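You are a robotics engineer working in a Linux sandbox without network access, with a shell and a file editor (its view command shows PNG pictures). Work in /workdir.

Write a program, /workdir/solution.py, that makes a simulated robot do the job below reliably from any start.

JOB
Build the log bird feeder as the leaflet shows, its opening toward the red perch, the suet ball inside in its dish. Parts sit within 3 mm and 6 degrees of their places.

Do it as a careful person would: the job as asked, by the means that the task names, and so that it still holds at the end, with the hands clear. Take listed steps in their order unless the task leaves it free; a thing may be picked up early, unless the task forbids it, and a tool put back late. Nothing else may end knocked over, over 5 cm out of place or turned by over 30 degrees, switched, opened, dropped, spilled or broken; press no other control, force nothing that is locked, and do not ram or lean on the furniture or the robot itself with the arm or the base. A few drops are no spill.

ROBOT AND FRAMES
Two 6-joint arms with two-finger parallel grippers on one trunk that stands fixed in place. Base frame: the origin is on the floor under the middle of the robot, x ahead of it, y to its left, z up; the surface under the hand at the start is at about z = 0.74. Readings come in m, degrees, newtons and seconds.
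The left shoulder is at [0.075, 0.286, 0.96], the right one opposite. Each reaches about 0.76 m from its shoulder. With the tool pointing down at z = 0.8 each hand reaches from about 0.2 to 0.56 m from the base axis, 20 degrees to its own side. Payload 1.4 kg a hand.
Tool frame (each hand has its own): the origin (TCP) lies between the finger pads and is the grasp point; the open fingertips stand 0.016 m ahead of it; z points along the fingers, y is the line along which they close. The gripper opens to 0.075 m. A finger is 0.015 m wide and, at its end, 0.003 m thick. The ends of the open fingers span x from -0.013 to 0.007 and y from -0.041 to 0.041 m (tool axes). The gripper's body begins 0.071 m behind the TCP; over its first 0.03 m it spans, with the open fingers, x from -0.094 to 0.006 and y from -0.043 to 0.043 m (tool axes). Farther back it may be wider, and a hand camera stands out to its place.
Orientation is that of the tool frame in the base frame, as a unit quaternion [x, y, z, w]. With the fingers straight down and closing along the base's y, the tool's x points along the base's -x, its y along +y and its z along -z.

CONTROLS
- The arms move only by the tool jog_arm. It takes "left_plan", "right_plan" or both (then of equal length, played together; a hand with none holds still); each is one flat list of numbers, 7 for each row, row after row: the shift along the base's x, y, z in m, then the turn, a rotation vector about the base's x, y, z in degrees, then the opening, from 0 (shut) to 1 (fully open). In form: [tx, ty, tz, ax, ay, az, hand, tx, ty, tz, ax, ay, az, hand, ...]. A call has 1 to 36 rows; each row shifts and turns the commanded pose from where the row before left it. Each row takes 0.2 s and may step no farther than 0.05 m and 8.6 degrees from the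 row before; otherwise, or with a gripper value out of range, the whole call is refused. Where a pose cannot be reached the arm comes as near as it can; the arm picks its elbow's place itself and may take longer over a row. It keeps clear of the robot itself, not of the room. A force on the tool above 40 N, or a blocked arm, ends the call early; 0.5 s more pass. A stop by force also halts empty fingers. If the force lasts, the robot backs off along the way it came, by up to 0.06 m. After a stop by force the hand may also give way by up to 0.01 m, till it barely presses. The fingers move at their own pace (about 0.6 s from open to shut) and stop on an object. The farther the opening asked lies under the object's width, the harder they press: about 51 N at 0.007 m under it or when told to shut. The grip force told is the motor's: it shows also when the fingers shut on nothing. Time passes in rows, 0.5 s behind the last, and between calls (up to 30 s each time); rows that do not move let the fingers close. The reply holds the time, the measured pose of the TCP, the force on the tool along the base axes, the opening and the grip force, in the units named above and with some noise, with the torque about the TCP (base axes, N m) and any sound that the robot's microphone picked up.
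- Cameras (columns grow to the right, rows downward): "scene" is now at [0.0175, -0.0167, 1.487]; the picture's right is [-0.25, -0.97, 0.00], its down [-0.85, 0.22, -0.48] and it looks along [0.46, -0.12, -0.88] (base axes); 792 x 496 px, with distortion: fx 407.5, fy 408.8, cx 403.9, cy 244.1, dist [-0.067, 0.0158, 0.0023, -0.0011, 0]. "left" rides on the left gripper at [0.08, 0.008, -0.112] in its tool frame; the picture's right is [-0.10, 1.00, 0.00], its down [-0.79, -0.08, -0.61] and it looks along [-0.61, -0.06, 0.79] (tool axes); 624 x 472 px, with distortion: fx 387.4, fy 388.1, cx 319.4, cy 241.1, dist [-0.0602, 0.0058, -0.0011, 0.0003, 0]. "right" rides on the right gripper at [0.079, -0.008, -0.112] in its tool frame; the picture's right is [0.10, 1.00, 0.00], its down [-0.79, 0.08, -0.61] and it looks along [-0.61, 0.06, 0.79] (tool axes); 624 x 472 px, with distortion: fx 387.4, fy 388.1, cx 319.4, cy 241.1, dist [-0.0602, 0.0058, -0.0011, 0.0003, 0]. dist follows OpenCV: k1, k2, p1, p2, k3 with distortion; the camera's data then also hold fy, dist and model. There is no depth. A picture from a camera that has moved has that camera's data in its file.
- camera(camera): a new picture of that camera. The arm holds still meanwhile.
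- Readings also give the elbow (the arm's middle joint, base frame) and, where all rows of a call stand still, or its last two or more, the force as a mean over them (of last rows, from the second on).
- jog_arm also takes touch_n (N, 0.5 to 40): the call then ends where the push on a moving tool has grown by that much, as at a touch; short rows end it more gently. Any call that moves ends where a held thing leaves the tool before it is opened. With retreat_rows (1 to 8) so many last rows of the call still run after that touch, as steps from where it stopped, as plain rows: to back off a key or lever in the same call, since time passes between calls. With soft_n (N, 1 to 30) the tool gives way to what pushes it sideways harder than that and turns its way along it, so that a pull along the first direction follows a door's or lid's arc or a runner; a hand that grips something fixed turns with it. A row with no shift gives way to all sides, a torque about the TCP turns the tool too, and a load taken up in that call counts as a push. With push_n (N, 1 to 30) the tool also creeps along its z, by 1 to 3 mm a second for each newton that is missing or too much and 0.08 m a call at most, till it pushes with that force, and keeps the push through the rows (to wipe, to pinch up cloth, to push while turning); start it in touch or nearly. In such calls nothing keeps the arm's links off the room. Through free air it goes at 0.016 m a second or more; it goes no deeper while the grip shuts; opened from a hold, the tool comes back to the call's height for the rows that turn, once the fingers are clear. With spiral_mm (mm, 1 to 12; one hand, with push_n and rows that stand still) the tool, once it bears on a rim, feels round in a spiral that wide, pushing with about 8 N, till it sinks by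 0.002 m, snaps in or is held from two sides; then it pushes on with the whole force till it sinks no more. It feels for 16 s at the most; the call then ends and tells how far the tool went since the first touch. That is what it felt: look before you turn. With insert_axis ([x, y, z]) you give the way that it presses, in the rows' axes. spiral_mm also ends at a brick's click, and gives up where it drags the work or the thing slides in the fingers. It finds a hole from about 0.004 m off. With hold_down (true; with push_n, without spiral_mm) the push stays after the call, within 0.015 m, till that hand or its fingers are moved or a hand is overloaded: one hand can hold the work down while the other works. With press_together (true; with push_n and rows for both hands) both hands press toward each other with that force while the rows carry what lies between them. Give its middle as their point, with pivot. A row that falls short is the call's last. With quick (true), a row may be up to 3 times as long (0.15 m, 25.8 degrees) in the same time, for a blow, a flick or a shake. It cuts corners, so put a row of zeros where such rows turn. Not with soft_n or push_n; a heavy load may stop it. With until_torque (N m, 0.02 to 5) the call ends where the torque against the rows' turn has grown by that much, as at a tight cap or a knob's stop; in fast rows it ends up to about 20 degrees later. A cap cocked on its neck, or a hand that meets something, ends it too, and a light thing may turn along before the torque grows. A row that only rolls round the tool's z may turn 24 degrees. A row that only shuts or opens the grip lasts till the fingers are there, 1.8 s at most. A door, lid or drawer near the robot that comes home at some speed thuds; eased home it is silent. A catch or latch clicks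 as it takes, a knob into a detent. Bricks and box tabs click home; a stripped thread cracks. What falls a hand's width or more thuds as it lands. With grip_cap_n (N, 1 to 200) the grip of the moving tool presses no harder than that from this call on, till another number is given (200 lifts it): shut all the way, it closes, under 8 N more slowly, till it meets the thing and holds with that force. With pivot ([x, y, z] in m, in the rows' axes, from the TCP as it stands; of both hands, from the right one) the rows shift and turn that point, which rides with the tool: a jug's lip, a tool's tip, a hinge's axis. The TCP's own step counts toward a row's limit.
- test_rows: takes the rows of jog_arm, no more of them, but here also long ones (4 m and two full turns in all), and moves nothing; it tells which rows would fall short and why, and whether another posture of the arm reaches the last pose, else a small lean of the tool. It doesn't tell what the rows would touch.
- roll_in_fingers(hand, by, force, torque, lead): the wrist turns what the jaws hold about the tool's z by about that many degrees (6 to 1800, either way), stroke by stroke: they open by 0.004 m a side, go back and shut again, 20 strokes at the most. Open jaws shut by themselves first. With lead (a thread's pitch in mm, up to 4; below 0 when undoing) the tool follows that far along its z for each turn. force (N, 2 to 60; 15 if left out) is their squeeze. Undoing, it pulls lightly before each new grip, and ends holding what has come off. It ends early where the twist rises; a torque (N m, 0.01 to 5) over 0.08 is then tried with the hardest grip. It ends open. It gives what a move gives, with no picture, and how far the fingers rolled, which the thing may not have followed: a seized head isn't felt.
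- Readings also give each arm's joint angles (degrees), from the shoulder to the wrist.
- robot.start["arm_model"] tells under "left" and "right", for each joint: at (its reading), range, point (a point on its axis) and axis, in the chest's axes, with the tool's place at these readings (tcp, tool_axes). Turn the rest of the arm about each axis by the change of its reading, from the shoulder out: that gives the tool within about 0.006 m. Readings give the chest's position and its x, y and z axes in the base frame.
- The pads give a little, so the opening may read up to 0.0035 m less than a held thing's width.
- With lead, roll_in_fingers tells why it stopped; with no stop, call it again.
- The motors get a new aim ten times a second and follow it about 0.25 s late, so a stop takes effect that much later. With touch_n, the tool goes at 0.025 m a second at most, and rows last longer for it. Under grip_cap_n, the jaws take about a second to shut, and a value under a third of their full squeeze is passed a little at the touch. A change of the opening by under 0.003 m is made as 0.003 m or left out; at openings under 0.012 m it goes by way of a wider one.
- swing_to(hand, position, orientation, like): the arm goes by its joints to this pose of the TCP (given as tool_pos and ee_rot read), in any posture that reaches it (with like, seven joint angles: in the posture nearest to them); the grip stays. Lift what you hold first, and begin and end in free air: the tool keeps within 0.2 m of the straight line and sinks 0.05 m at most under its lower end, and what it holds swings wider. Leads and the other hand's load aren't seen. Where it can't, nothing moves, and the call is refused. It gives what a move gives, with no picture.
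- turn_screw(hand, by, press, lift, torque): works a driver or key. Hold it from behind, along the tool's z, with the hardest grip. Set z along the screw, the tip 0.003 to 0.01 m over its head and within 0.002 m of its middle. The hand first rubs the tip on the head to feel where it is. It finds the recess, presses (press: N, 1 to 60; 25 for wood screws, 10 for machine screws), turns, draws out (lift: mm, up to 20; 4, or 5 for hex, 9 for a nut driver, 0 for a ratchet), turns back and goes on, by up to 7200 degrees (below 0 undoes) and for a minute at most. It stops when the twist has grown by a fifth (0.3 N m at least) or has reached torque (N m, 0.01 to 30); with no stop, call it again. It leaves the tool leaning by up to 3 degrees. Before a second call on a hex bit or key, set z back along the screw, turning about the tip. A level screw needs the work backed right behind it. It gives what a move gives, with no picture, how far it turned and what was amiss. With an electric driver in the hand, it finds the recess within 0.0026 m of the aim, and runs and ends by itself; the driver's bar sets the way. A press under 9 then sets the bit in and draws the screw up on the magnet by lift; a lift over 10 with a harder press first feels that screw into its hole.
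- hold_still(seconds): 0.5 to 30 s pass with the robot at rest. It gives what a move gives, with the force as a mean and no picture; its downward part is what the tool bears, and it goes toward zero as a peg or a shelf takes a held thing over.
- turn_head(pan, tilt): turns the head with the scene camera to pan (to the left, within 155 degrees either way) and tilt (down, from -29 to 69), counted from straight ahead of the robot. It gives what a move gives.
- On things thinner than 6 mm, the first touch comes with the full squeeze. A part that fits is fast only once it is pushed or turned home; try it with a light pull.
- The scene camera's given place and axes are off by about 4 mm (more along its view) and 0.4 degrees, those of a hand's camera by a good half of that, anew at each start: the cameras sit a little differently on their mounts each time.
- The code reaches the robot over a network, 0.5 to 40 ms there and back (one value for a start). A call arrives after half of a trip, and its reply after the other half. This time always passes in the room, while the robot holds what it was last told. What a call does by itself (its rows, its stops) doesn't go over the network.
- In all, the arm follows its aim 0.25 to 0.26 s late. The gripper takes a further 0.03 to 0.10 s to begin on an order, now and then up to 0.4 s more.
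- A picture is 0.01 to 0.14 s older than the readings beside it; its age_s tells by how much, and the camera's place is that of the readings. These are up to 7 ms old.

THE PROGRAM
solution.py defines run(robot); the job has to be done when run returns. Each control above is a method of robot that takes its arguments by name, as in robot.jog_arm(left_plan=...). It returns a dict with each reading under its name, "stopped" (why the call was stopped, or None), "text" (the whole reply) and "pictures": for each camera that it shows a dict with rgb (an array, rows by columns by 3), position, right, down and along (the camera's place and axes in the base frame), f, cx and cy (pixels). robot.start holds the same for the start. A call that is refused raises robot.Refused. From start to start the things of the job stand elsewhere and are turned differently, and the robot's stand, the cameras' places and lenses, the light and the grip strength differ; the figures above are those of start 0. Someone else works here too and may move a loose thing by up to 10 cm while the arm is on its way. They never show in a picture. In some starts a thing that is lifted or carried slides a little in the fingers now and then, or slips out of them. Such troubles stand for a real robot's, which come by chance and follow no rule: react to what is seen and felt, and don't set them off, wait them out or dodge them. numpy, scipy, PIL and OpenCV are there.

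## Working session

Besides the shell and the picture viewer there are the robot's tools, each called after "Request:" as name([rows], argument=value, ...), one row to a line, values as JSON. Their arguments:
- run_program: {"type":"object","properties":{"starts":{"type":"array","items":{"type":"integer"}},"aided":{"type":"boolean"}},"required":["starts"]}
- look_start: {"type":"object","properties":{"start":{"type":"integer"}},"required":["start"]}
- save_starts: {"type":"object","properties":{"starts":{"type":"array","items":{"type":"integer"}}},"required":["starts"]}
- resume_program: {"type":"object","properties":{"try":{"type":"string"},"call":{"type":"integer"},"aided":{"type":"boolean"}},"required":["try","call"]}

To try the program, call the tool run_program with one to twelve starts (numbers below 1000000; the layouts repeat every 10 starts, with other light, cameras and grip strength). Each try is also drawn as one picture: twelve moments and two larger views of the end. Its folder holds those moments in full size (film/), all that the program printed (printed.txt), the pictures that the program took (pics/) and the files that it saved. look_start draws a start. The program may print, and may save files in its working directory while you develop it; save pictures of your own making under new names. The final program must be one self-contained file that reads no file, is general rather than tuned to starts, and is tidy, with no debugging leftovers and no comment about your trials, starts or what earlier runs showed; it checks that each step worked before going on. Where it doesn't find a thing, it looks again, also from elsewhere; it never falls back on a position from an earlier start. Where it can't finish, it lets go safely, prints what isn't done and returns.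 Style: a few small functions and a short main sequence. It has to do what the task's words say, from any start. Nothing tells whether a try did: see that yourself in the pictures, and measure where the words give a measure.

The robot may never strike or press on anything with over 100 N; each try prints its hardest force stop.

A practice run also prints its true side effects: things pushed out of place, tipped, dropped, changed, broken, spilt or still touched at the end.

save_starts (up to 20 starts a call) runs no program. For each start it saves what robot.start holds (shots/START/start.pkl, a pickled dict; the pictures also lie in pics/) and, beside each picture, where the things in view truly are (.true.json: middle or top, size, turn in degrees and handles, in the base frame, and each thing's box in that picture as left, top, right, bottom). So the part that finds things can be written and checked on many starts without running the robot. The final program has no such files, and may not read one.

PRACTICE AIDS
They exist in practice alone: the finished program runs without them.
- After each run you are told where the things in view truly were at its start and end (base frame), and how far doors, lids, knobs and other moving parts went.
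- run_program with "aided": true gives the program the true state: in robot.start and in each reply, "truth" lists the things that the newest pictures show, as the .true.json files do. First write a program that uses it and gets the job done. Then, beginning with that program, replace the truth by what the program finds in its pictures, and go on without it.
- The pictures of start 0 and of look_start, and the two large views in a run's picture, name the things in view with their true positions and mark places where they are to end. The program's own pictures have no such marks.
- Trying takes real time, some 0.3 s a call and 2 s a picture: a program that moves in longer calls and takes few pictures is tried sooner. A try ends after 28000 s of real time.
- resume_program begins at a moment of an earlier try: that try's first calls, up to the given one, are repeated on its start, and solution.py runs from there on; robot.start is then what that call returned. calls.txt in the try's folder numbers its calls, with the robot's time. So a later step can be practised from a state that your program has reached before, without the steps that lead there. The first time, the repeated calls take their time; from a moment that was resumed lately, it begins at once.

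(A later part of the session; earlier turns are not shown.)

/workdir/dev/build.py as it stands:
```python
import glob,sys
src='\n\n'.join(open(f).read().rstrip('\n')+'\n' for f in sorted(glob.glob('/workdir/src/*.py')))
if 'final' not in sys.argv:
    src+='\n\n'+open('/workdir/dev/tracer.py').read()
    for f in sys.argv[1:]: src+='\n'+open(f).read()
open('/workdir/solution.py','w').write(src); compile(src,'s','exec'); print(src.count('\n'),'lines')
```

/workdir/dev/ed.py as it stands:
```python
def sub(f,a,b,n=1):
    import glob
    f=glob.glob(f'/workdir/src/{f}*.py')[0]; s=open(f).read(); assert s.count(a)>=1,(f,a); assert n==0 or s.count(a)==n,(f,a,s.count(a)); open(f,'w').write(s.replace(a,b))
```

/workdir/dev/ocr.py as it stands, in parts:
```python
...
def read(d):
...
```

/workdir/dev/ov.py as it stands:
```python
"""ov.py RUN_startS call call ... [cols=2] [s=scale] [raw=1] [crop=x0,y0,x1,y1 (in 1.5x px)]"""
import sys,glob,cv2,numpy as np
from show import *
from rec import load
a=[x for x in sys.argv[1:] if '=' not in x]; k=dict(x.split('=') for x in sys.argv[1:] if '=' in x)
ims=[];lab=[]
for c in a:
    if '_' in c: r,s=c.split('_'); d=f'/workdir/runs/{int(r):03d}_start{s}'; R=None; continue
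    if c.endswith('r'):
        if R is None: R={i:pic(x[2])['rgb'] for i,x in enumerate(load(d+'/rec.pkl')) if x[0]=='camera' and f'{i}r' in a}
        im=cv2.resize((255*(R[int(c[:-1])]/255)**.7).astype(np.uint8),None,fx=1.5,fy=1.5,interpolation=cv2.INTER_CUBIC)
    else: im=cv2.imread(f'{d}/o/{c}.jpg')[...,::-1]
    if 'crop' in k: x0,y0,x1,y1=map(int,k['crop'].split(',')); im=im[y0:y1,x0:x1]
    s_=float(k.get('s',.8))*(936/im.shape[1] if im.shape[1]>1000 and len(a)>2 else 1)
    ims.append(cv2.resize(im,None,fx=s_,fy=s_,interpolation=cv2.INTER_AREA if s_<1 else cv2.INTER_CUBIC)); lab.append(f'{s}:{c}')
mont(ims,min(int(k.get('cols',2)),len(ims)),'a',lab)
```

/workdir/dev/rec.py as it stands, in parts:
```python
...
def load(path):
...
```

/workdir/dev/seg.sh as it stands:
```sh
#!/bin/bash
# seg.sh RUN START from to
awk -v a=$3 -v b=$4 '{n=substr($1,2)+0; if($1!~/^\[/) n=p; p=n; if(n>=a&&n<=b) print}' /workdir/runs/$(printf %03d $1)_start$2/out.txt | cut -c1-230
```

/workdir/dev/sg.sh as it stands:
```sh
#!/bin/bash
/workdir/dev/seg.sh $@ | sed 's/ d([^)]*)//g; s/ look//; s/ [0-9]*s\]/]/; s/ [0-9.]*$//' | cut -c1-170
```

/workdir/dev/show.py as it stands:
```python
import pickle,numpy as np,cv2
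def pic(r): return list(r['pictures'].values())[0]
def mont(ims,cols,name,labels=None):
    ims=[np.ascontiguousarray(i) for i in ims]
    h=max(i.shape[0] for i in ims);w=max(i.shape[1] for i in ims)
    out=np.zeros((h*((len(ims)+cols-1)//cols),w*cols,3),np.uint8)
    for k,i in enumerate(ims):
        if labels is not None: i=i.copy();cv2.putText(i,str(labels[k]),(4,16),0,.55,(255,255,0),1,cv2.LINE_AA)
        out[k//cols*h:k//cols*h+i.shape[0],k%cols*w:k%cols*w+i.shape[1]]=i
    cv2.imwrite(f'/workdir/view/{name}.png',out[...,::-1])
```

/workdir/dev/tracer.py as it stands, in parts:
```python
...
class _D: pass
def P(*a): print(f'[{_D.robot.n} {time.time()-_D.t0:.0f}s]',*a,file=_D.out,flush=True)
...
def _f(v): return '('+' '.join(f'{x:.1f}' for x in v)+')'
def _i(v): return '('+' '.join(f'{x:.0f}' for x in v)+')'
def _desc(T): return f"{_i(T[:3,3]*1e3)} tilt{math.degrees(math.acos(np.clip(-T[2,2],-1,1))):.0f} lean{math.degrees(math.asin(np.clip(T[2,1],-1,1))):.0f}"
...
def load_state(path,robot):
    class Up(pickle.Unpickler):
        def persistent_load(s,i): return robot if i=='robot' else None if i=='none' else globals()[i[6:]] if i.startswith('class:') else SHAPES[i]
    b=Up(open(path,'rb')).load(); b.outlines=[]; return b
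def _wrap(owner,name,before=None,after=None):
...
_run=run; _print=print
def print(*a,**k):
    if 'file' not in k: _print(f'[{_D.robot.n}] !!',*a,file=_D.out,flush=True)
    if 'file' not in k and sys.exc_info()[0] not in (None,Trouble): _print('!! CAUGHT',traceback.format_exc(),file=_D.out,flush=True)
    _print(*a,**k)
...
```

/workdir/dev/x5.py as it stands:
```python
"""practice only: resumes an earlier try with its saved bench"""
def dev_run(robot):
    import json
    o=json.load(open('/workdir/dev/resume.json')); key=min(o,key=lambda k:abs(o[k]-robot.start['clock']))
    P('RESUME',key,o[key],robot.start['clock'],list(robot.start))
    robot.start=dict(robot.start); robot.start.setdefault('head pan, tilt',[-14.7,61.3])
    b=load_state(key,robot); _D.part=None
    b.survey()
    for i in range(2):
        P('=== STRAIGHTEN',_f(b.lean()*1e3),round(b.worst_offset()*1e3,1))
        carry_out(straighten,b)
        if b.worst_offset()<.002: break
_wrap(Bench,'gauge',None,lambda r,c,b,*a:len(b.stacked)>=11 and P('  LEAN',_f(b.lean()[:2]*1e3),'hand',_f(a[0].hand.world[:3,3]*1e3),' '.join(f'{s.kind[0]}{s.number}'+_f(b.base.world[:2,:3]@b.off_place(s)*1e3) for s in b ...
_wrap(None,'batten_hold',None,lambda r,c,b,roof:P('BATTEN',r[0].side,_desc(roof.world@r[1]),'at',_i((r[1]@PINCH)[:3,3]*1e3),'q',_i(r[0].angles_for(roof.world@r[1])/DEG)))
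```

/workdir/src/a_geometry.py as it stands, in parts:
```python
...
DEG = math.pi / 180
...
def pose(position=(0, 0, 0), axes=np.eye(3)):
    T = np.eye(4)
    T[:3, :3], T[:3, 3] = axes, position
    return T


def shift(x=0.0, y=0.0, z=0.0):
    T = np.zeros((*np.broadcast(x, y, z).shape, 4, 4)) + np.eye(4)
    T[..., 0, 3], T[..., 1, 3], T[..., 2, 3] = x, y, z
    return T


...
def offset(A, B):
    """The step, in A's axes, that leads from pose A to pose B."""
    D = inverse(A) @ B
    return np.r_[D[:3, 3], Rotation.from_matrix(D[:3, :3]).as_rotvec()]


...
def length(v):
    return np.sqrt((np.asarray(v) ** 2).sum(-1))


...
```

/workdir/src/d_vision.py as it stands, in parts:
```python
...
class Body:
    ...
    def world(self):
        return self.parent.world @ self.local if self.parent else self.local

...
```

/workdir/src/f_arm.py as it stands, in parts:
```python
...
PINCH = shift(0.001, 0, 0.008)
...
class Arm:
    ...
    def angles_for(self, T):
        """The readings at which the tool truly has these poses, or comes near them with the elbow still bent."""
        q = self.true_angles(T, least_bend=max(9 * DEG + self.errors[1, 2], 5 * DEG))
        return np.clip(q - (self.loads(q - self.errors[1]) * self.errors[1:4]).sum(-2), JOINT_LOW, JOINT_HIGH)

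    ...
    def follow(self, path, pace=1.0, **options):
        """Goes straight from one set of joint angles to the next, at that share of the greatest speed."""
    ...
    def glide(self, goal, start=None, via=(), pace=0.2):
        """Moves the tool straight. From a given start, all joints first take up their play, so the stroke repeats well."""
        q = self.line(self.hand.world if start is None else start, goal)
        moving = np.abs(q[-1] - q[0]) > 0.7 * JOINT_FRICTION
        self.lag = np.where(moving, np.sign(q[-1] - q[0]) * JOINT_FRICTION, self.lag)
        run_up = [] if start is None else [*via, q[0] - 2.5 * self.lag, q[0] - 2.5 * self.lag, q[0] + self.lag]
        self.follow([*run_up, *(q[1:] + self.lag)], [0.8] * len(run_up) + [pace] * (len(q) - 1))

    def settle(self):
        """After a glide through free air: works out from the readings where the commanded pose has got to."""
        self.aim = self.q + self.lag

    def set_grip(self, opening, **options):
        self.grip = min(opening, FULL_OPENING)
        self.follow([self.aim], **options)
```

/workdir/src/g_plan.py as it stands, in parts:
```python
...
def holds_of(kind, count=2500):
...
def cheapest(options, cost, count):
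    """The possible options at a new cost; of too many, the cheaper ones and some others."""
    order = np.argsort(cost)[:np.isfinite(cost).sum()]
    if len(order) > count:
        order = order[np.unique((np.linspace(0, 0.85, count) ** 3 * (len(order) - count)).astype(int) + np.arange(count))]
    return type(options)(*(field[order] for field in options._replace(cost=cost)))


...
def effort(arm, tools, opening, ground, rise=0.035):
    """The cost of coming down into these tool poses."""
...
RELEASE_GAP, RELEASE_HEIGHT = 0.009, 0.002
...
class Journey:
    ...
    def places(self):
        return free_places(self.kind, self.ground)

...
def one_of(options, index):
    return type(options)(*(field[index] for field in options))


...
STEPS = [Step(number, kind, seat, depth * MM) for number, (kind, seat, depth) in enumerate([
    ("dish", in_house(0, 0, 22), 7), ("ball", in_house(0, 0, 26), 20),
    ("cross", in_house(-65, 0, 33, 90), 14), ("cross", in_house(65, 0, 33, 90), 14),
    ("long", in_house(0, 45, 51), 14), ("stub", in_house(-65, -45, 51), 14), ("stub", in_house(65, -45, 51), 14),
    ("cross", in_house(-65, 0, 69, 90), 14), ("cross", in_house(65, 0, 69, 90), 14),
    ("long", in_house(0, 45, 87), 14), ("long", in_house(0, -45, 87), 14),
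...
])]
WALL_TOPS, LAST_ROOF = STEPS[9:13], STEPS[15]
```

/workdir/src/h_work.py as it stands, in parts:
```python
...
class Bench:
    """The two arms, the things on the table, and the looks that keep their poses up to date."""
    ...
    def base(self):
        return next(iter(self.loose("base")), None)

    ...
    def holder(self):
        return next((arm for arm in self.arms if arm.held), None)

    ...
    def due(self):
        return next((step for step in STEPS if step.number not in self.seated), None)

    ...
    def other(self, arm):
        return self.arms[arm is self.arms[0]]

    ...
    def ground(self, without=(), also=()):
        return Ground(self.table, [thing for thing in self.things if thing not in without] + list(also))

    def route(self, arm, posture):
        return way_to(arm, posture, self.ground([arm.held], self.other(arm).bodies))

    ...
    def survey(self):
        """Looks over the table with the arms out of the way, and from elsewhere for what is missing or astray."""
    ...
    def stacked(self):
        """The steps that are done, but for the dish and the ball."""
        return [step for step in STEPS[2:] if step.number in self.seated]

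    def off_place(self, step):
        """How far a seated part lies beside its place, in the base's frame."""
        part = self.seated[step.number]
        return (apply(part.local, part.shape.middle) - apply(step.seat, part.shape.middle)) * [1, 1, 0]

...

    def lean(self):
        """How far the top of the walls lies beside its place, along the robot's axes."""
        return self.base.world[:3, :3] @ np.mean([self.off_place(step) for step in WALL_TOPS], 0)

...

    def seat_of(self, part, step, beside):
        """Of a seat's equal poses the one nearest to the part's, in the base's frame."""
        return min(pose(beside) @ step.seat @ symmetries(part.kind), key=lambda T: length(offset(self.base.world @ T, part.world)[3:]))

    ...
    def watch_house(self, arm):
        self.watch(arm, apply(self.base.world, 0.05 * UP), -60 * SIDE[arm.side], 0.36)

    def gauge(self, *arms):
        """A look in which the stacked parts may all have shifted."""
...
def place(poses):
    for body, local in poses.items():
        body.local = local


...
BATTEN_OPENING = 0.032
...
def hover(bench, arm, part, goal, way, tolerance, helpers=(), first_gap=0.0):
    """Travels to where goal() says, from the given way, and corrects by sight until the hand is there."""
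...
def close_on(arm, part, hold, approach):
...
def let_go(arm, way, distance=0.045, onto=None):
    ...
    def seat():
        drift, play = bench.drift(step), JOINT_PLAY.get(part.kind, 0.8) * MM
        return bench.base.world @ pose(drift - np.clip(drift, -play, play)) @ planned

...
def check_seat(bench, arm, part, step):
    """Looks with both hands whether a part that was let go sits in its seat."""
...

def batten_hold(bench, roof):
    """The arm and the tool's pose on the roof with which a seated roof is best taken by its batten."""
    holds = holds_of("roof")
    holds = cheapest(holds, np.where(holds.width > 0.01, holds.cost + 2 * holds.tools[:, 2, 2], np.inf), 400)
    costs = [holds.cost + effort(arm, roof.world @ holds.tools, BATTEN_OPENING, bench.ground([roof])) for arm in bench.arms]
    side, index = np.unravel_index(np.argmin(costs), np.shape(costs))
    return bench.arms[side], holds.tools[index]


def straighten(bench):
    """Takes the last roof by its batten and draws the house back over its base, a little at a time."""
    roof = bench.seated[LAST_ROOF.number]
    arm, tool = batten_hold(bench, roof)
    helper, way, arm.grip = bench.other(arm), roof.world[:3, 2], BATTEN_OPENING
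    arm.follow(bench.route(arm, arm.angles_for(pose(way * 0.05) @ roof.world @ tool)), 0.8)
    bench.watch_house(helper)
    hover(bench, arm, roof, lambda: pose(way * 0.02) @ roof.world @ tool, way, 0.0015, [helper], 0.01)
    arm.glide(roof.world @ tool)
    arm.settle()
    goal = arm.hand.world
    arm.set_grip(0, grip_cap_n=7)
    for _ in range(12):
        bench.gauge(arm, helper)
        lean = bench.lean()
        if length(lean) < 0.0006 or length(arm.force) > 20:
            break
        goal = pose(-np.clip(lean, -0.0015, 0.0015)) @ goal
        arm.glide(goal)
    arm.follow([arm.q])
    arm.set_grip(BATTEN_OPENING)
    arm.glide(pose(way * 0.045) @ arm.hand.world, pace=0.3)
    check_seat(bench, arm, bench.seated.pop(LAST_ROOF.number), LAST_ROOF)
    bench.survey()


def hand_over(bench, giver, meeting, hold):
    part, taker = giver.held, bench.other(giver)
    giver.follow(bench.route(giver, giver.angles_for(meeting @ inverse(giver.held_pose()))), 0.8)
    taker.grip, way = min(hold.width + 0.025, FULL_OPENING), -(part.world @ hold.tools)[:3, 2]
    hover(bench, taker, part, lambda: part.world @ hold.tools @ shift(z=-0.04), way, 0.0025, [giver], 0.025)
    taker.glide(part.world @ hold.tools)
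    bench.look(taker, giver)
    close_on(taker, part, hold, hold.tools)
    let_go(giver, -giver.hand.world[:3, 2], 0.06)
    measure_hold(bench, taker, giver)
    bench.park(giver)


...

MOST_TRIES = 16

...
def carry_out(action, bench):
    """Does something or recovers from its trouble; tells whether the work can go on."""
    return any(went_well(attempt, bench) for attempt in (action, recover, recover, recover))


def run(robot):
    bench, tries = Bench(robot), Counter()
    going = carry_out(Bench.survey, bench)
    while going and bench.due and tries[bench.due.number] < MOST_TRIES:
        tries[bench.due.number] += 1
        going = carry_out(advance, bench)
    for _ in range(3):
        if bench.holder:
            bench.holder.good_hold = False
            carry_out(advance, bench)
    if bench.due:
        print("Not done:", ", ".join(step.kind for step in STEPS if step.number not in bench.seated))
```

```bash
cd /workdir/dev; cat > b_.py <<'E'
import re
p='/workdir/src/h_work.py'; s=open(p).read()
a=s.index('def batten_hold'); b=s.index('def hand_over')
s=s[:a]+'''def batten_hold(bench, roof):
    """The arm and the hold with which a seated roof is best taken by its batten."""
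    holds = holds_of("roof")
    holds = cheapest(holds, np.where(holds.width > 0.01, holds.cost + 2 * holds.tools[:, 2, 2], np.inf), 400)
    costs = [holds.cost + effort(arm, roof.world @ holds.tools, BATTEN_OPENING, bench.ground([roof])) for arm in bench.arms]
    side, index = np.unravel_index(np.argmin(costs), np.shape(costs))
    return bench.arms[side], one_of(holds, index)


def draw_upright(bench, arm):
    """Moves the roof that is held on its pegs in small steps, until the walls stand over their places."""
    start = goal = arm.hand.world
    sides = np.sign(bench.lean())
    for _ in range(14):
        bench.gauge(arm, bench.other(arm))
        leaning = bench.lean() * sides > 0.0007
        if not leaning.any() or length(arm.force) > 20:
            break
        goal = pose(-0.0012 * sides * leaning) @ shift(z=(start - arm.hand.world)[2, 3] / 3) @ goal
        arm.glide(goal)
    arm.follow([arm.q])


def straighten(bench):
    """Takes the last roof by its batten to undo the play that has added up in the joints."""
    roof = bench.seated[LAST_ROOF.number]
    arm, hold = batten_hold(bench, roof)
    helper, way, arm.grip = bench.other(arm), roof.world[:3, 2], BATTEN_OPENING
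    arm.follow(bench.route(arm, arm.angles_for(pose(way * 0.05) @ roof.world @ hold.tools)), 0.8)
    bench.watch_house(helper)
    hover(bench, arm, roof, lambda: pose(way * 0.02) @ roof.world @ hold.tools, way, 0.0015, [helper], 0.01)
    arm.glide(roof.world @ hold.tools)
    arm.settle()
    close_on(arm, roof, hold, hold.tools)
    del bench.seated[LAST_ROOF.number]
    draw_upright(bench, arm)
    arm.set_grip(BATTEN_OPENING - RELEASE_GAP)
    let_go(arm, way, onto=bench.base)
    check_seat(bench, arm, roof, LAST_ROOF)
    bench.survey()


'''+s[b:]
open(p,'w').write(s)
E
python b_.py; python build.py x5.py
```

```text
2129 lines
```

Request:
resume_program(try="029_start6004", call=866)

```text
start 6004: the program ran to its end; ended at 1652 s after 3 calls; force stops 0; side effects: none; picture: runs/031_start6004/film.png
truly, at the start (base frame, m): pale cross log middle [0.436, -0.011, 0.756], turned 26.0 degrees; pale cross log middle [0.405, 0.115, 0.756], turned 4.0 degrees; pale cross log middle [0.44, 0.064, 0.756], turned 1.0 degrees; pale cross log middle [0.707, 0.138, 0.756], turned -6.0 degrees; long log middle [0.521, -0.351, 0.756], turned 11.0 degrees; long log middle [0.5, -0.407, 0.756], turned 0.0 degrees; long log middle [0.476, -0.452, 0.756], turned -6.0 degrees; corner stub middle [0.46, -0.518, 0.756], turned 97.0 degrees; corner stub middle [0.54, -0.559, 0.756], turned 167.0 degrees; pale gable middle [0.598, -0.001, 0.764], turned -115.0 degrees; pale gable middle [0.549, 0.328, 0.764], turned 21.0 degrees; dark ridge beam middle [0.718, -0.449, 0.762], turned 6.0 degrees; shingle roof panel middle [0.52, 0.235, 0.75], turned 0.0 degrees; shingle roof panel middle [0.606, -0.66, 0.75], turned -170.0 degrees; red bell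 turret middle [0.632, -0.171, 0.773], turned -116.0 degrees; green feed dish middle [0.368, -0.139, 0.75], turned 14.0 degrees
truly, at the end (base frame, m): pale cross log middle [0.506, -0.134, 0.789], turned 0.0 degrees; pale cross log middle [0.507, -0.133, 0.825], turned 0.0 degrees; pale cross log middle [0.506, -0.264, 0.789], turned 0.0 degrees; pale cross log middle [0.507, -0.263, 0.825], turned 180.0 degrees; corner stub middle [0.461, -0.134, 0.807], turned 90.0 degrees; pale gable middle [0.508, -0.262, 0.869], turned 0.0 degrees; dark ridge beam middle [0.509, -0.196, 0.9], turned 90.0 degrees; shingle roof panel middle [0.563, -0.196, 0.882], turned 90.0 degrees; shingle roof panel middle [0.454, -0.197, 0.882], turned -91.0 degrees; red bell turret middle [0.509, -0.197, 0.941], turned 90.0 degrees
Trouble: setting an array element with a sequence. The requested array has an inhomogeneous shape after 1 dimensions. The detected shape was (3,) + inhomogeneous part.
Trouble: setting an array element with a sequence. The requested array has an inhomogeneous shape after 1 dimensions. The detected shape was (3,) + inhomogeneous part.
```

```bash
cd /workdir/dev; cut -c1-230 ../runs/031_start6004/out.txt | sed 's/ d([^)]*)//g; s/ look//' | grep -v "seats\|RESUME"
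```

```text
[1 1s] survey True 19 gone [] new []
[1 1s] === STRAIGHTEN (3.0 2.6 -0.0) 4.9
[1] !! Trouble: setting an array element with a sequence. The requested array has an inhomogeneous shape after 1 dimensions. The detected shape was (3,) + inhomogeneous part.
!! CAUGHT Traceback (most recent call last):
  File "solution.py", line 1994, in went_well
    action(bench)
    ~~~~~~^^^^^^^
  File "solution.py", line 1864, in straighten
    arm, hold = batten_hold(bench, roof)
                ~~~~~~~~~~~^^^^^^^^^^^^^
  File "solution.py", line 2055, in w
    if after: after(r,c,*a,**k)
              ~~~~~^^^^^^^^^^^^
  File "solution.py", line 2129, in <lambda>
    _wrap(None,'batten_hold',None,lambda r,c,b,roof:P('BATTEN',r[0].side,_desc(roof.world@r[1]),'at',_i((r[1]@PINCH)[:3,3]*1e3),'q',_i(r[0].angles_for(roof.world@r[1])/DEG)))
                                                                               ~~~~~~~~~~^~~~~
ValueError: setting an array element with a sequence. The requested array has an inhomogeneous shape after 1 dimensions. The detected shape was (3,) + inhomogeneous part.

[2 3s] survey True 19 gone [] new []
[2 3s] === STRAIGHTEN (3.0 2.6 -0.0) 4.9
[2] !! Trouble: setting an array element with a sequence. The requested array has an inhomogeneous shape after 1 dimensions. The detected shape was (3,) + inhomogeneous part.
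!! CAUGHT Traceback (most recent call last):
  File "solution.py", line 1994, in went_well
    action(bench)
    ~~~~~~^^^^^^^
  File "solution.py", line 1864, in straighten
    arm, hold = batten_hold(bench, roof)
                ~~~~~~~~~~~^^^^^^^^^^^^^
  File "solution.py", line 2055, in w
    if after: after(r,c,*a,**k)
              ~~~~~^^^^^^^^^^^^
  File "solution.py", line 2129, in <lambda>
    _wrap(None,'batten_hold',None,lambda r,c,b,roof:P('BATTEN',r[0].side,_desc(roof.world@r[1]),'at',_i((r[1]@PINCH)[:3,3]*1e3),'q',_i(r[0].angles_for(roof.world@r[1])/DEG)))
                                                                               ~~~~~~~~~~^~~~~
ValueError: setting an array element with a sequence. The requested array has an inhomogeneous shape after 1 dimensions. The detected shape was (3,) + inhomogeneous part.

[3 4s] survey True 19 gone [] new []
[3 4s] END robot 2s cpu 3s
```

```bash
cd /workdir/dev; sed -i 's/@r\[1\])/@r[1].tools)/g; s/(r\[1\]@PINCH)/(r[1].tools@PINCH)/' x5.py; python build.py x5.py
```

```text
2129 lines
```

Request:
resume_program(try="029_start6004", call=866)

```text
start 6004: the program ran to its end; ended at 1786 s after 86 calls; force stops 0; side effects: none; picture: runs/032_start6004/film.png
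truly, at the start (base frame, m): pale cross log middle [0.436, -0.011, 0.756], turned 26.0 degrees; pale cross log middle [0.405, 0.115, 0.756], turned 4.0 degrees; pale cross log middle [0.44, 0.064, 0.756], turned 1.0 degrees; pale cross log middle [0.707, 0.138, 0.756], turned -6.0 degrees; long log middle [0.521, -0.351, 0.756], turned 11.0 degrees; long log middle [0.5, -0.407, 0.756], turned 0.0 degrees; long log middle [0.476, -0.452, 0.756], turned -6.0 degrees; corner stub middle [0.46, -0.518, 0.756], turned 97.0 degrees; corner stub middle [0.54, -0.559, 0.756], turned 167.0 degrees; pale gable middle [0.598, -0.001, 0.764], turned -115.0 degrees; pale gable middle [0.549, 0.328, 0.764], turned 21.0 degrees; dark ridge beam middle [0.718, -0.449, 0.762], turned 6.0 degrees; shingle roof panel middle [0.52, 0.235, 0.75], turned 0.0 degrees; shingle roof panel middle [0.606, -0.66, 0.75], turned -170.0 degrees; red bell turret middle [0.632, -0.171, 0.773], turned -116.0 degrees; green feed dish middle [0.368, -0.139, 0.75], turned 14.0 degrees
truly, at the end (base frame, m): pale cross log middle [0.505, -0.135, 0.789], turned 0.0 degrees; pale cross log middle [0.505, -0.135, 0.825], turned 0.0 degrees; pale cross log middle [0.505, -0.265, 0.789], turned 0.0 degrees; pale cross log middle [0.505, -0.265, 0.825], turned -180.0 degrees; long log middle [0.55, -0.2, 0.843], turned 90.0 degrees; long log middle [0.46, -0.201, 0.843], turned -90.0 degrees; long log middle [0.551, -0.199, 0.807], turned -90.0 degrees; corner stub middle [0.461, -0.135, 0.807], turned 90.0 degrees; pale gable middle [0.506, -0.135, 0.869], turned -180.0 degrees; pale gable middle [0.506, -0.265, 0.869], turned 0.0 degrees; dark ridge beam middle [0.506, -0.2, 0.9], turned 90.0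 degrees; shingle roof panel middle [0.56, -0.2, 0.882], turned 90.0 degrees; shingle roof panel middle [0.451, -0.201, 0.882], turned -90.0 degrees; red bell turret middle [0.506, -0.2, 0.941], turned 90.0 degrees
```

```bash
cd /workdir/dev; cut -c1-230 ../runs/032_start6004/out.txt | sed 's/ d([^)]*)//g; s/ look//' | grep -v "seats\|RESUME"
```

```text
[1 1s] survey True 19 gone [] new []
[1 1s] === STRAIGHTEN (3.0 2.6 -0.0) 4.9
[1 1s] BATTEN right (430 -194 891) tilt27 lean27 at (4 -13 18) q (12 11 120 28 -9 -102)
[6 12s]   rl sup.62/.43 F(-0 -0 2) 3.2
[9 18s]   rl sup.63/.45 F(-1 0 1) 3.4
[12 23s]   rl sup.62/.45 F(-0 0 2) 2.1
[15 33s]   shut 11.2 53.0 F(-5 -1 -1)
[17 37s]   rl sup.61/.45 F(-5 -1 -1) 2.2
[17 37s]   LEAN (3.5 2.4) hand (430.9 -196.5 889.4) l9(3.0 2.5) l10(3.0 2.1) g11(3.8 2.9) g12(4.3 2.1) r13(3.9 3.5) r14(4.5 3.0) t16(4.6 2.3)
[20 48s]   rl sup.61/.44 F(4 -0 -1) 2.1
[20 48s]   LEAN (3.6 2.3) hand (430.6 -196.4 890.0) l9(3.1 2.4) l10(3.1 2.2) g11(3.9 2.9) g12(4.5 1.9) r13(4.1 3.5) r14(4.8 2.8) t16(4.7 2.3)
[23 58s]   rl sup.62/.44 F(3 1 -1) 2.2
[23 59s]   LEAN (3.8 2.2) hand (429.4 -196.4 891.3) l9(3.1 2.4) l10(3.1 2.2) g11(3.9 2.8) g12(5.0 1.5) r13(4.0 3.5) r14(4.9 2.4) t16(4.7 2.2)
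[26 67s]   rl sup.62/.44 F(3 2 -1) 2.0
[26 67s]   LEAN (3.4 2.2) hand (427.8 -197.1 891.6) l9(3.0 2.6) l10(3.0 2.3) g11(3.6 2.9) g12(3.8 1.1) r13(3.5 3.6) r14(4.6 1.8) t16(4.1 1.9)
[29 77s]   rl sup.61/.44 F(4 2 -0) 2.1
[29 77s]   LEAN (2.9 2.1) hand (427.3 -198.8 891.1) l9(2.7 2.7) l10(3.0 2.2) g11(2.9 2.5) g12(3.0 1.0) r13(3.0 3.0) r14(4.4 1.5) t16(3.6 1.2)
[32 87s]   rl sup.62/.44 F(5 2 -1) 2.2
[32 87s]   LEAN (1.6 1.5) hand (426.2 -200.3 891.0) l9(2.0 2.1) l10(1.8 1.4) g11(1.8 1.4) g12(0.7 1.1) r13(1.8 1.7) r14(3.1 0.8) t16(2.4 0.0)
[35 98s]   rl sup.62/.44 F(5 2 0) 2.1
[35 98s]   LEAN (1.0 1.3) hand (425.9 -200.7 890.7) l9(1.7 1.8) l10(1.3 0.9) g11(1.0 0.9) g12(-0.0 1.7) r13(1.3 1.4) r14(2.6 0.9) t16(2.0 -0.2)
[38 108s]   rl sup.61/.46 F(5 2 -1) 1.0
[38 108s]   LEAN (-0.4 0.8) hand (424.5 -201.6 890.7) l9(0.6 0.9) l10(0.1 0.1) g11(-0.3 0.3) g12(-1.7 2.0) r13(-0.2 0.7) r14(1.1 -0.3) t16(0.4 -1.1)
[41 115s]   rl sup.61/.46 F(-1 1 2) 0.9
[41 115s]   LEAN (-0.6 0.7) hand (424.6 -201.9 890.0) l9(0.3 0.6) l10(-0.3 -0.1) g11(-0.7 -0.0) g12(-1.9 2.4) r13(-0.6 0.5) r14(0.7 -0.3) t16(0.2 -1.4)
[44 123s]   rl sup.60/.45 F(-1 1 2) 2.2
[44 123s]   LEAN (-0.8 0.5) hand (424.9 -202.4 889.2) l9(0.0 0.3) l10(-0.5 -0.3) g11(-0.9 -0.2) g12(-1.7 2.1) r13(-0.7 -0.2) r14(0.5 -0.5) t16(-0.0 -1.8)
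[48 134s]   CHECK
[50 138s]   rl sup.59/.45 F(-0 -0 -2) 2.2
[54 146s]   rl sup.40/.53 F(-4 -0 -2) 2.7
[54 146s]   LEAN (-0.8 -0.6) hand (407.2 -334.6 937.1) l9(-0.5 0.0) l10(-0.6 -0.8) g11(-0.9 -1.1) g12(-1.1 -0.4) r13(-0.8 -0.7) r14(-0.5 0.3) r15(-1.3 -1.6) t16(-0.7 -0.5)
[54 146s] HOUSE c2(0.5 0.4) c3(0.2 -0.1) l4(0.8 0.7) s5(0.8 0.3) s6(1.1 0.5) c7(0.2 0.0) c8(0.5 0.6) l9(-0.5 0.0) l10(-0.6 -0.8) g11(-0.9 -1.1) g12(-1.1 -0.4) r13(-0.8 -0.7) r14(-0.5 0.3) r15(-1.3 -1.6) t16(-0.7 -0.5)
[57 155s] survey True 19 gone [] new []
[57 155s] === STRAIGHTEN (-0.8 -0.6 0.0) 2.1
[57 155s] BATTEN right (425 -199 891) tilt27 lean27 at (4 -13 18) q (12 10 122 27 -9 -100)
[62 165s]   rl sup.64/.45 F(-0 0 2) 2.2
[65 172s]   rl sup.61/.45 F(-1 0 3) 3.5
[68 179s]   shut 11.2 50.7 F(-2 -2 0)
[70 181s]   rl sup.59/.46 F(-2 -2 0) 1.0
[70 181s]   LEAN (-0.8 -0.2) hand (424.4 -199.1 890.4) l9(-0.4 0.3) l10(-0.6 -0.8) g11(-0.6 -0.8) g12(-1.4 0.4) r13(-0.6 -0.0) r14(0.5 -0.2) t16(-0.2 -0.9)
[73 189s]   rl sup.59/.45 F(-4 -2 -2) 2.3
[73 189s]   LEAN (0.2 -0.0) hand (427.2 -198.1 891.7) l9(-0.4 0.3) l10(-0.2 -0.6) g11(1.0 -0.5) g12(0.3 0.6) r13(0.7 0.5) r14(1.4 0.1) t16(1.5 -0.6)
[77 198s]   CHECK
[79 203s]   rl sup.61/.45 F(0 -0 -4) 3.3
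[83 212s]   rl sup.38/.53 F(-2 1 -1) 2.9
[83 212s]   LEAN (0.3 -0.5) hand (408.1 -337.9 934.0) l9(-0.0 0.0) l10(0.1 -0.9) g11(0.6 -0.9) g12(0.5 -0.2) r13(0.8 -0.2) r14(1.3 0.5) r15(0.4 -0.7) t16(1.0 -0.1)
[83 212s] HOUSE c2(0.6 0.3) c3(0.3 0.0) l4(0.8 0.6) s5(0.7 0.3) s6(1.0 0.4) c7(-0.1 0.3) c8(-2.3 0.3) l9(-0.0 0.0) l10(0.1 -0.9) g11(0.6 -0.9) g12(0.5 -0.2) r13(0.8 -0.2) r14(1.3 0.5) r15(0.4 -0.7) t16(1.0 -0.1)
[86 219s] survey True 19 gone [] new []
[86 219s] END robot 164s cpu 52s
```

```bash
cd /workdir/dev; cat > b_.py <<'E'
from ed import sub
p='/workdir/src/h_work.py'; s=open(p).read()
a=s.index('    def lean(self):'); b=s.index('    def seat_of(')
s=s[:a]+'''    def top_offsets(self):
        """How far each part from the top logs upward lies beside its place, along the robot's axes."""
        return np.array([self.base.world[:3, :3] @ self.off_place(step) for step in self.stacked if step.seat[2, 3] > 0.08])

    @property
    def crooked(self):
        """Whether the roofed house leans so far that a part comes near the limit of its place."""
        if self.holder or any(step.number not in self.seated for step in STEPS[:LAST_ROOF.number + 1]):
            return False
        return length(self.top_offsets()).max() > 0.002 and np.abs(self.top_offsets().mean(0)).max() > 0.001

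'''+s[b:]
a=s.index('def run(robot):')
s=s[:a]+'''def actions(bench):
    """What is to be done next, until all is done or has been tried often enough."""
    tries = Counter()
    yield Bench.survey
    while True:
        if bench.crooked and tries[straighten] < MOST_STRAIGHTENINGS:
            tries[straighten] += 1
            yield straighten
        elif bench.due and tries[bench.due.number] < MOST_TRIES:
            tries[bench.due.number] += 1
            yield advance
        else:
            return


def empty_hands(bench):
    for _ in range(3):
        if bench.holder:
            bench.holder.good_hold = False
            carry_out(advance, bench)


def report(bench):
    if bench.due:
        print("Not done:", ", ".join(step.kind for step in STEPS if step.number not in bench.seated))
    elif length(bench.top_offsets()).max() > 0.003:
        print("Not done: a part seems to sit over 3 mm from its place")


def run(robot):
    bench = Bench(robot)
    for action in actions(bench):
        if not carry_out(action, bench):
            break
    empty_hands(bench)
    report(bench)
'''
open(p,'w').write(s)
sub('h','MOST_TRIES = 16','MOST_TRIES, MOST_STRAIGHTENINGS = 16, 4')
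sub('g','WALL_TOPS, LAST_ROOF = STEPS[9:13], STEPS[15]','LAST_ROOF = STEPS[-2]')
sub('h','''    sides = np.sign(bench.lean())
    for _ in range(14):''','''    sides = np.sign(bench.top_offsets().mean(0))
    for _ in range(16):''')
sub('h','''bench.lean() * sides > 0.0007''','''bench.top_offsets().mean(0) * sides > 0.0008''')
sub('h','''pose(-0.0012 * sides * leaning)''','''pose(-0.001 * sides * leaning)''')
E
python b_.py
cat >> tracer.py <<'E'
_wrap(Bench,'gauge',None,lambda r,c,b,*a:a[0].held and P('  LEAN',_f(b.top_offsets().mean(0)[:2]*1e3),'hand',_f(a[0].hand.world[:3,3]*1e3),' '.join(f'{s.kind[0]}{s.number}'+_f(b.base.world[:2,:3]@b.off_place(s)*1e3) for s in b.stacked[7:])))
def _bh(r,c,b,roof):
    _D.part=roof; _D.goal=lambda: offset(roof.world@r[1].tools,r[0].hand.world)
    P('=== STRAIGHTEN',_f(b.top_offsets().mean(0)[:2]*1e3),r[0].side,_desc(roof.world@r[1].tools),'at',_i((r[1].tools@PINCH)[:3,3]*1e3),'q',_i(r[0].angles_for(roof.world@r[1].tools)/DEG))
_wrap(None,'batten_hold',None,_bh)
E
cat > x5.py <<'E'
"""practice only: resumes an earlier try with its saved bench"""
def dev_run(robot):
    import json
    global Bench
    o=json.load(open('/workdir/dev/resume.json')); key=min(o,key=lambda k:abs(o[k]-robot.start['clock']))
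    P('RESUME',key,o[key],robot.start['clock'])
    b=load_state(key,robot); Bench.__init__=lambda s,r:s.__dict__.update(b.__dict__)
    _run(robot)
E
grep -n '!!' ../runs/029_start*/out.txt | cut -c9-150
```

```text
029_start6000/out.txt:60:[113] !! Trouble: the ball has slipped out of the fingers
029_start6001/out.txt:202:[384] !! Trouble: the long is not where it was
029_start6001/out.txt:216:[403] !! Trouble: the long has slipped out of the fingers
029_start6001/out.txt:255:[477] !! Trouble: the gable does not sit right
029_start6001/out.txt:279:[522] !! Trouble: the gable does not sit right
029_start6001/out.txt:303:[567] !! Trouble: the gable does not sit right
029_start6002/out.txt:55:[112] !! Trouble: the ball has slipped out of the fingers
029_start6003/out.txt:215:[414] !! Trouble: the right hand does not come to its place
029_start6004/out.txt:160:[305] !! Trouble: the stub does not sit right
029_start6004/out.txt:236:[436] !! Trouble: the long is not where it was
029_start6004/out.txt:407:[778] !! Trouble: the roof does not go into its seat
029_start6005/out.txt:332:[662] !! Trouble: the roof does not go into its seat
029_start6007/out.txt:34:[66] !! Trouble: the dish is not where it was
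029_start6008/out.txt:160:[312] !! Trouble: the cross has slipped out of the fingers
029_start6008/out.txt:322:[613] !! Trouble: the roof has slipped out of the fingers
029_start6009/out.txt:67:[130] !! Trouble: the cross has slipped out of the fingers
029_start6012/out.txt:247:[474] !! Trouble: the right arm cannot get there
```

```bash
cd /workdir/dev; bash sg.sh 29 6001 440 610 | cut -c1-160 | grep -v seats
```

```text
[441]   rl sup.45/.59 part.18/76,.26/72 err(-1.3 2.1 -0.0 -0.5 0.0 0.9) F(2 1 2)
[441] HOUSE c2(0.7 0.3) c3(0.8 -0.1) l4(1.6 -0.4) s5(1.3 -0.5) s6(0.6 -0.5) c7(1.7 -0.9) c8(1.1 -1.0) l9(1.6 -0.7) l10(-2.3 -1.3)
[444] survey True 19 gone [] new []
[444] === STEP 11 gable
[444] PICK gable left (718 130 766) tilt56 lean0 c1.2 at(32 -0 21) w18 o42 mis0 q(-15 78 43 6 8 5)
[446]   l sup.47 part.72/101 err(-40.4 5.0 -18.2 -1.0 -0.3 -0.9) F(-4 2 2)
[448]   l sup.57 part.75/91 err(-37.0 -0.6 -25.5 -0.1 0.1 0.2) F(0 -1 2)
[450]   l sup.43 part.33/40 err(1.9 0.5 -1.6 -0.9 -0.2 0.5) F(-5 2 3)
[452]   shut 17.3 51.6 F(5 -2 1)
[454]   l sup.38 part.37/65 pinch(0.0 0.2 0.2 -0.4 0.9 0.1) err(2.0 -0.1 -1.8 0.4 -1.1 -0.1) F(-1 0 -2)
[454] SEAT gable left (467 -136 873) tilt57 lean-0 q(-54 53 64 24 40 37)
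[458]   lr sup.41/.43 part.39/65,.19/66 pinch(1.3 0.2 -1.0 -0.4 1.0 0.1) err(0.6 4.3 42.6 0.7 -0.4 -1.4) F(3 -4 -2)
[461]   lr sup.30/.43 part.42/63,.25/63 pinch(1.5 0.2 -1.1 -0.3 1.2 0.1) err(-0.9 -1.4 17.8 -0.4 0.0 -0.2) F(-0 0 2)
[464]   lr sup.31/.42 part.43/62,.25/63 pinch(1.4 0.2 -0.9 -0.3 1.2 0.2) err(-0.3 0.3 16.4 0.2 0.2 0.0) F(-0 0 1)
[467]   lr sup.37/.42 part.45/61,.23/51 pinch(1.0 0.2 -0.5 -0.4 0.7 0.1) err(-2.0 1.8 3.7 0.8 1.1 0.0) F(-1 0 4)
[469]   CHECK
[471]   lr sup.46/.42 part.67/80,.23/58 err(-1.8 1.3 2.1 0.3 -1.7 0.7) F(-0 0 -3)
[474]   lr sup.57/.44 part.63/99,.30/57 err(-1.8 1.6 2.1 -0.0 -2.2 0.7) F(-2 2 -2)
[477]   lr sup.55/.43 part.67/88,.30/57 err(-2.0 1.5 2.1 0.2 -2.2 0.8) F(-5 8 -2)
[477] !! Trouble: the gable does not sit right
[484] survey False 18 gone [] new []
[486] survey False 18 gone [] new []
[488] survey False 18 gone [] new []
[491]   r sup.52 part.00/0 err(137.9 574.1 742.1 -1.6 -1.9 -89.6) F(-4 -2 -2)
[493]   r sup.42 part.00/0 err(137.9 574.1 742.1 -1.6 -1.9 -89.6) F(-6 -2 -2)
[494]   LOCATE gable ('(510 -138 872)', 'up', '(-0.1 -0.0 1.0)', 'propped') 4s
[494] === STEP 11 gable
[494] PICK gable right (496 -138 879) tilt15 lean-0 c0.5 at(-14 0 22) w18 o42 mis0 q(20 42 70 54 -4 -19)
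[496]   r sup.57 part.69/105 err(-10.3 0.2 -46.5 -0.2 0.3 -0.2) F(2 2 1)
[498]   r sup.51 part.51/117 err(1.2 0.2 2.6 0.0 0.7 -0.1) F(-1 0 2)
[500]   shut 17.5 53.4 F(-6 -2 0)
[502]   r sup.55 part.53/115 pinch(2.2 -0.1 -3.1 0.4 0.8 0.3) err(-0.9 0.0 5.6 -0.4 -0.1 -0.3) F(0 1 -2)
[502] SEAT gable right (495 -136 872) tilt18 lean0 q(21 39 76 48 -5 -20)
[506]   rl sup.48/.54 part.52/124,.63/60 pinch(2.3 -0.0 -3.1 0.3 1.0 0.2) err(0.2 -2.0 42.5 -0.2 0.7 0.2) F(6 1 0)
[509]   rl sup.48/.54 part.51/115,.62/59 pinch(2.3 -0.0 -3.1 0.3 0.9 0.3) err(0.7 0.4 17.2 -0.1 -0.2 -0.1) F(-1 0 2)
[512]   rl sup.44/.54 part.50/114,.51/50 pinch(2.3 -0.1 -3.0 0.4 1.1 0.3) err(0.6 0.2 3.0 -0.1 -0.4 0.1) F(2 0 10)
[514]   CHECK
[516]   rl sup.51/.55 part.64/102,.57/56 err(2.1 -0.5 1.4 -0.0 1.8 0.1) F(1 0 -2)
[519]   rl sup.41/.57 part.57/103,.63/63 err(1.3 -0.2 1.5 -0.3 2.0 -0.0) F(6 1 1)
[522]   rl sup.43/.56 part.45/85,.56/64 err(1.3 0.1 2.0 -0.1 1.9 -0.1) F(4 0 1)
[522] !! Trouble: the gable does not sit right
[529] survey False 18 gone [] new []
[531] survey False 18 gone [] new []
[533] survey False 18 gone [] new []
[536]   r sup.54 part.00/0 err(135.7 573.5 741.9 -1.6 1.4 89.7) F(-5 -2 -2)
[538]   r sup.43 part.00/0 err(135.7 573.5 741.9 -1.6 1.4 89.7) F(6 3 1)
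[539]   LOCATE gable ('(510 -135 873)', 'up', '(-0.0 0.0 1.0)', 'propped') 4s
[539] === STEP 11 gable
[539] PICK gable right (495 -135 879) tilt15 lean0 c0.5 at(-14 0 22) w18 o37 mis0 q(21 41 71 54 -5 -20)
[541]   r sup.55 part.63/108 err(-9.8 -0.7 -42.7 0.5 -0.2 -1.5) F(5 2 1)
[543]   r sup.49 part.51/115 err(-2.1 0.1 -1.3 -0.8 0.0 0.3) F(0 -0 2)
[545]   shut 17.3 53.1 F(1 1 0)
[547]   r sup.55 part.56/115 pinch(1.8 -0.1 -2.3 0.1 0.3 0.2) err(-3.9 0.0 1.0 -0.1 -0.3 -0.2) F(-2 -1 -2)
[547] SEAT gable right (496 -135 877) tilt18 lean0 q(21 39 75 50 -6 -21)
[551]   rl sup.49/.54 part.55/122,.67/64 pinch(1.8 -0.0 -2.2 0.1 0.4 0.2) err(-0.1 -0.2 41.3 -0.3 0.9 0.2) F(6 3 0)
[554]   rl sup.49/.55 part.54/118,.63/63 pinch(1.8 -0.0 -2.3 0.1 0.3 0.2) err(0.4 -0.3 16.6 -0.6 0.1 -0.2) F(-0 -0 1)
[557]   rl sup.46/.54 part.51/120,.53/53 pinch(1.9 -0.1 -2.4 0.2 0.3 0.2) err(2.9 0.6 3.3 -0.0 -1.1 0.1) F(3 2 9)
[559]   CHECK
[561]   rl sup.50/.55 part.64/100,.53/60 err(2.1 -0.1 1.4 0.3 1.8 -0.3) F(1 1 -3)
[564]   rl sup.42/.57 part.56/100,.58/62 err(1.0 0.5 1.7 -0.3 1.9 -0.4) F(4 1 -0)
[567]   rl sup.48/.56 part.55/93,.58/61 err(1.6 0.3 1.5 0.0 1.9 -0.4) F(-5 -4 -2)
[567] !! Trouble: the gable does not sit right
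[574] survey False 18 gone [] new []
[576] survey False 18 gone [] new []
[578] survey False 18 gone [] new []
[581]   r sup.53 part.00/0 err(135.3 573.8 741.5 -1.5 1.5 89.4) F(-6 -2 -2)
[583]   r sup.41 part.00/0 err(135.3 573.8 741.5 -1.5 1.5 89.4) F(1 1 -1)
[584]   LOCATE gable ('(510 -134 873)', 'up', '(0.1 -0.0 1.0)', 'propped') 4s
[584] === STEP 11 gable
[584] PICK gable right (497 -134 873) tilt22 lean0 c0.7 at(10 0 17) w18 o42 mis0 q(22 36 82 42 -8 -21)
[586]   r sup.56 part.68/95 err(-16.9 1.2 -41.6 -0.0 -0.4 -0.6) F(-0 0 2)
[588]   r sup.48 part.51/117 err(-0.7 0.0 -0.7 -0.2 0.5 0.2) F(-0 0 2)
[590]   shut 17.3 50.9 F(3 2 2)
[592]   r sup.55 part.55/110 pinch(1.7 -0.0 -2.8 0.2 0.5 0.0) err(-2.3 0.0 2.0 -0.2 -0.1 -0.0) F(1 1 -2)
[592] SEAT gable right (497 -135 870) tilt25 lean0 q(22 34 86 37 -9 -21)
[596]   rl sup.56/.54 part.54/119,.60/59 pinch(1.6 0.0 -2.5 0.2 0.5 0.1) err(2.8 1.4 42.0 0.3 -0.2 -0.2) F(6 1 0)
[599]   rl sup.51/.54 part.53/115,.65/60 pinch(1.4 0.0 -2.4 0.1 0.4 0.1) err(1.5 0.5 16.2 0.4 0.5 -0.2) F(-1 -0 1)
[602]   rl sup.49/.53 part.53/109,.62/45 pinch(1.5 -0.0 -2.6 0.2 0.4 0.1) err(-1.0 -1.7 2.9 0.1 0.7 0.3) F(-5 -2 4)
[604]   CHECK
[606]   rl sup.55/.54 part.65/101,.55/55 err(-2.0 -0.1 1.4 -0.3 -1.5 -1.0) F(1 0 -1)
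[609]   rl sup.45/.55 part.61/101,.65/58 err(-0.6 -0.7 1.7 0.3 -1.8 -1.0) F(5 1 1)
```

```bash
cd /workdir/dev; bash sg.sh 29 6001 410 441 | cut -c1-160 | grep -v seats; grep HOUSE ../runs/029_start6001/out.txt | sed 's/HOUSE.* c7/c7/' | tail -9; bash sg.sh 29 6001 610 660 | cut -c1-160 | grep -v "seats\|HOUSE"; python ov.py 29_6001 441 441b 519 522 s=0.85
```

```text
[411]   r sup.52 part.00/0 err(115.8 -11.9 -129.2 11.3 -5.2 75.0) F(-6 1 -1)
[412]   LOCATE long ('(508 -363 748)', 'up', '(0.0 1.0 0.0)', 'flat') 3s
[412] === STEP 10 long
[412] PICK long right (483 -367 760) tilt39 lean0 c1.2 at(20 5 16) w32 o51 mis0 q(-13 35 123 -14 15 19)
[414]   r sup.48 part.65/94 err(-25.1 -0.2 -34.8 -0.8 0.7 -0.7) F(1 0 2)
[416]   r sup.50 part.50/81 err(0.9 -0.9 1.5 0.4 -0.1 0.2) F(-1 -1 1)
[418]   shut 31.3 49.1 F(-1 0 2)
[420]   r sup.46 part.41/70 pinch(-0.1 -0.0 -1.1 -0.3 0.4 -0.3) err(1.0 0.0 2.6 0.3 -0.5 0.3) F(0 0 -4)
[420] SEAT long right (453 -177 846) tilt86 lean85 q(40 47 139 -68 -78 -115)
[424]   rl sup.46/.60 part.34/66,.68/61 pinch(-0.1 0.1 -1.0 -0.1 0.6 0.1) err(3.3 -1.9 44.1 0.9 -0.0 -0.3) F(-1 -1 2)
[427]   rl sup.46/.62 part.46/72,.67/63 pinch(-0.1 0.1 -0.9 -0.1 0.5 0.1) err(-1.2 -1.4 15.0 0.9 1.1 -0.6) F(-1 -0 3)
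[430]   rl sup.48/.62 part.48/72,.65/61 pinch(-0.2 0.1 -0.7 -0.1 0.5 0.1) err(-0.4 0.8 17.1 -0.2 -0.2 -0.1) F(-2 0 1)
[433]   rl sup.45/.62 part.43/61,.66/59 pinch(-0.2 0.1 -0.7 -0.0 0.5 0.1) err(0.1 -0.8 1.1 -0.6 -0.3 -0.5) F(-1 0 3)
[435]   CHECK
[437]   rl sup.46/.61 part.22/104,.68/58 err(1.0 -0.9 0.2 0.4 -0.0 0.0) F(1 -2 -1)
[441]   rl sup.45/.59 part.18/76,.26/72 err(-1.3 2.1 -0.0 -0.5 0.0 0.9) F(2 1 2)
[441] HOUSE c2(0.7 0.3) c3(0.8 -0.1) l4(1.6 -0.4) s5(1.3 -0.5) s6(0.6 -0.5) c7(1.7 -0.9) c8(1.1 -1.0) l9(1.6 -0.7) l10(-2.3 -1.3)
[344 1162s] c7(1.5 -0.3) c8(1.8 -0.5)
[379 1278s] c7(1.5 -0.3) c8(1.7 -0.4) l9(1.6 0.4)
[441 1519s] c7(1.7 -0.9) c8(1.1 -1.0) l9(1.6 -0.7) l10(-2.3 -1.3)
[613 2290s] c7(1.8 0.7) c8(0.6 1.3) l9(0.1 1.8) l10(-2.8 0.8) g11(1.5 0.5)
[662 2458s] c7(2.0 1.6) c8(1.2 2.0) l9(-0.3 1.5) l10(-1.7 2.0) g11(2.0 1.8) g12(0.5 1.7)
[694 2562s] c7(2.0 1.0) c8(0.8 1.3) l9(0.9 1.5) l10(1.7 1.9) g11(1.9 1.4) g12(1.4 1.7) r13(1.8 1.9)
[746 2712s] c7(2.1 0.9) c8(0.9 1.0) l9(1.0 1.4) l10(1.6 1.8) g11(1.3 1.2) g12(1.6 1.6) r13(1.6 1.6) r14(1.8 0.3)
[783 2810s] c7(2.0 1.0) c8(1.0 1.1) l9(1.3 1.4) l10(1.6 1.7) g11(1.5 0.9) g12(1.5 2.1) r13(1.9 1.6) r14(2.2 0.3) r15(1.2 2.8)
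[837 2925s] c7(2.1 1.0) c8(0.8 1.2) l9(1.4 1.3) l10(1.8 1.6) g11(1.6 0.6) g12(1.7 2.1) r13(2.0 1.0) r14(2.3 0.2) r15(1.3 2.6) t16(2.2 1.1)
[613]   rl sup.40/.56 part.48/64,.63/80 err(-1.1 -0.3 0.6 0.5 -1.0 -0.4) F(4 -1 -0)
[616] survey True 19 gone [] new []
[616] === STEP 12 gable
[616] PICK gable left (619 106 777) tilt43 lean-4 c4.8 at(-13 0 32) w18 o43 mis10 q(-5 84 32 51 -44 105)
[618]   l sup.70 part.78/135 err(30.6 -12.7 -28.7 1.7 0.3 -0.7) F(-2 -0 2)
[620]   l sup.71 part.79/150 err(31.9 -2.6 -32.5 0.2 0.0 0.3) F(-0 -0 2)
[622]   l sup.65 part.68/179 err(-0.4 0.9 0.7 -0.2 0.1 0.2) F(-4 0 2)
[624]   shut 17.3 52.8 F(1 -0 -0)
[626]   l sup.63 part.68/152 pinch(0.8 0.1 -1.7 0.2 -0.8 0.2) err(-1.2 -0.2 2.5 -0.2 0.9 -0.2) F(2 -1 -4)
[626] DOWN gable left (305 -7 774) tilt44 lean0 q(-28 48 107 28 -47 88)
[628]   l sup.65 part.69/153 pinch(0.9 0.1 -2.2 0.2 -1.0 0.2) err(-0.6 -0.2 15.7 0.2 0.5 -0.2) F(-2 0 1)
[633] survey True 19 gone [] new []
[633] === STEP 12 gable
[633] PICK gable right (290 -36 763) tilt18 lean-0 c0.5 at(11 -0 15) w18 o44 mis0 q(48 28 124 10 6 11)
[635]   r sup.77 part.80/119 err(-11.7 -1.7 -46.5 -0.6 -0.4 -0.1) F(-1 1 3)
[637]   r sup.78 part.78/124 err(0.7 -1.0 1.4 -0.0 0.2 0.0) F(2 -1 2)
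[639]   shut 17.5 51.9 F(0 0 2)
[641]   r sup.66 part.67/124 pinch(1.4 -0.0 -1.3 0.3 0.9 0.1) err(-0.6 0.0 2.6 -0.3 -0.7 -0.1) F(0 1 -3)
[641] SEAT gable right (495 -266 867) tilt19 lean0 q(4 32 89 41 -1 -5)
[645]   rl sup.47/.60 part.53/123,.74/65 pinch(1.6 -0.1 -1.8 0.2 0.7 0.1) err(-0.0 -2.1 46.3 0.1 1.4 -0.1) F(-1 -1 1)
[648]   rl sup.43/.58 part.53/115,.69/63 pinch(1.5 -0.1 -1.7 0.2 0.6 0.1) err(0.9 -3.6 17.1 0.1 -0.1 -0.3) F(-0 1 1)
[651]   rl sup.46/.59 part.52/119,.69/63 pinch(1.5 -0.1 -1.6 0.2 0.6 0.1) err(0.9 -1.3 16.0 0.0 0.2 0.0) F(0 0 1)
[654]   rl sup.45/.58 part.52/120,.60/46 pinch(1.4 -0.1 -1.6 0.2 0.6 0.2) err(0.9 -0.9 1.4 -0.0 0.4 0.1) F(-1 2 4)
[656]   CHECK
[658]   rl sup.49/.60 part.60/96,.63/57 err(0.2 -1.0 0.7 -0.0 -0.9 0.2) F(1 1 -2)
```

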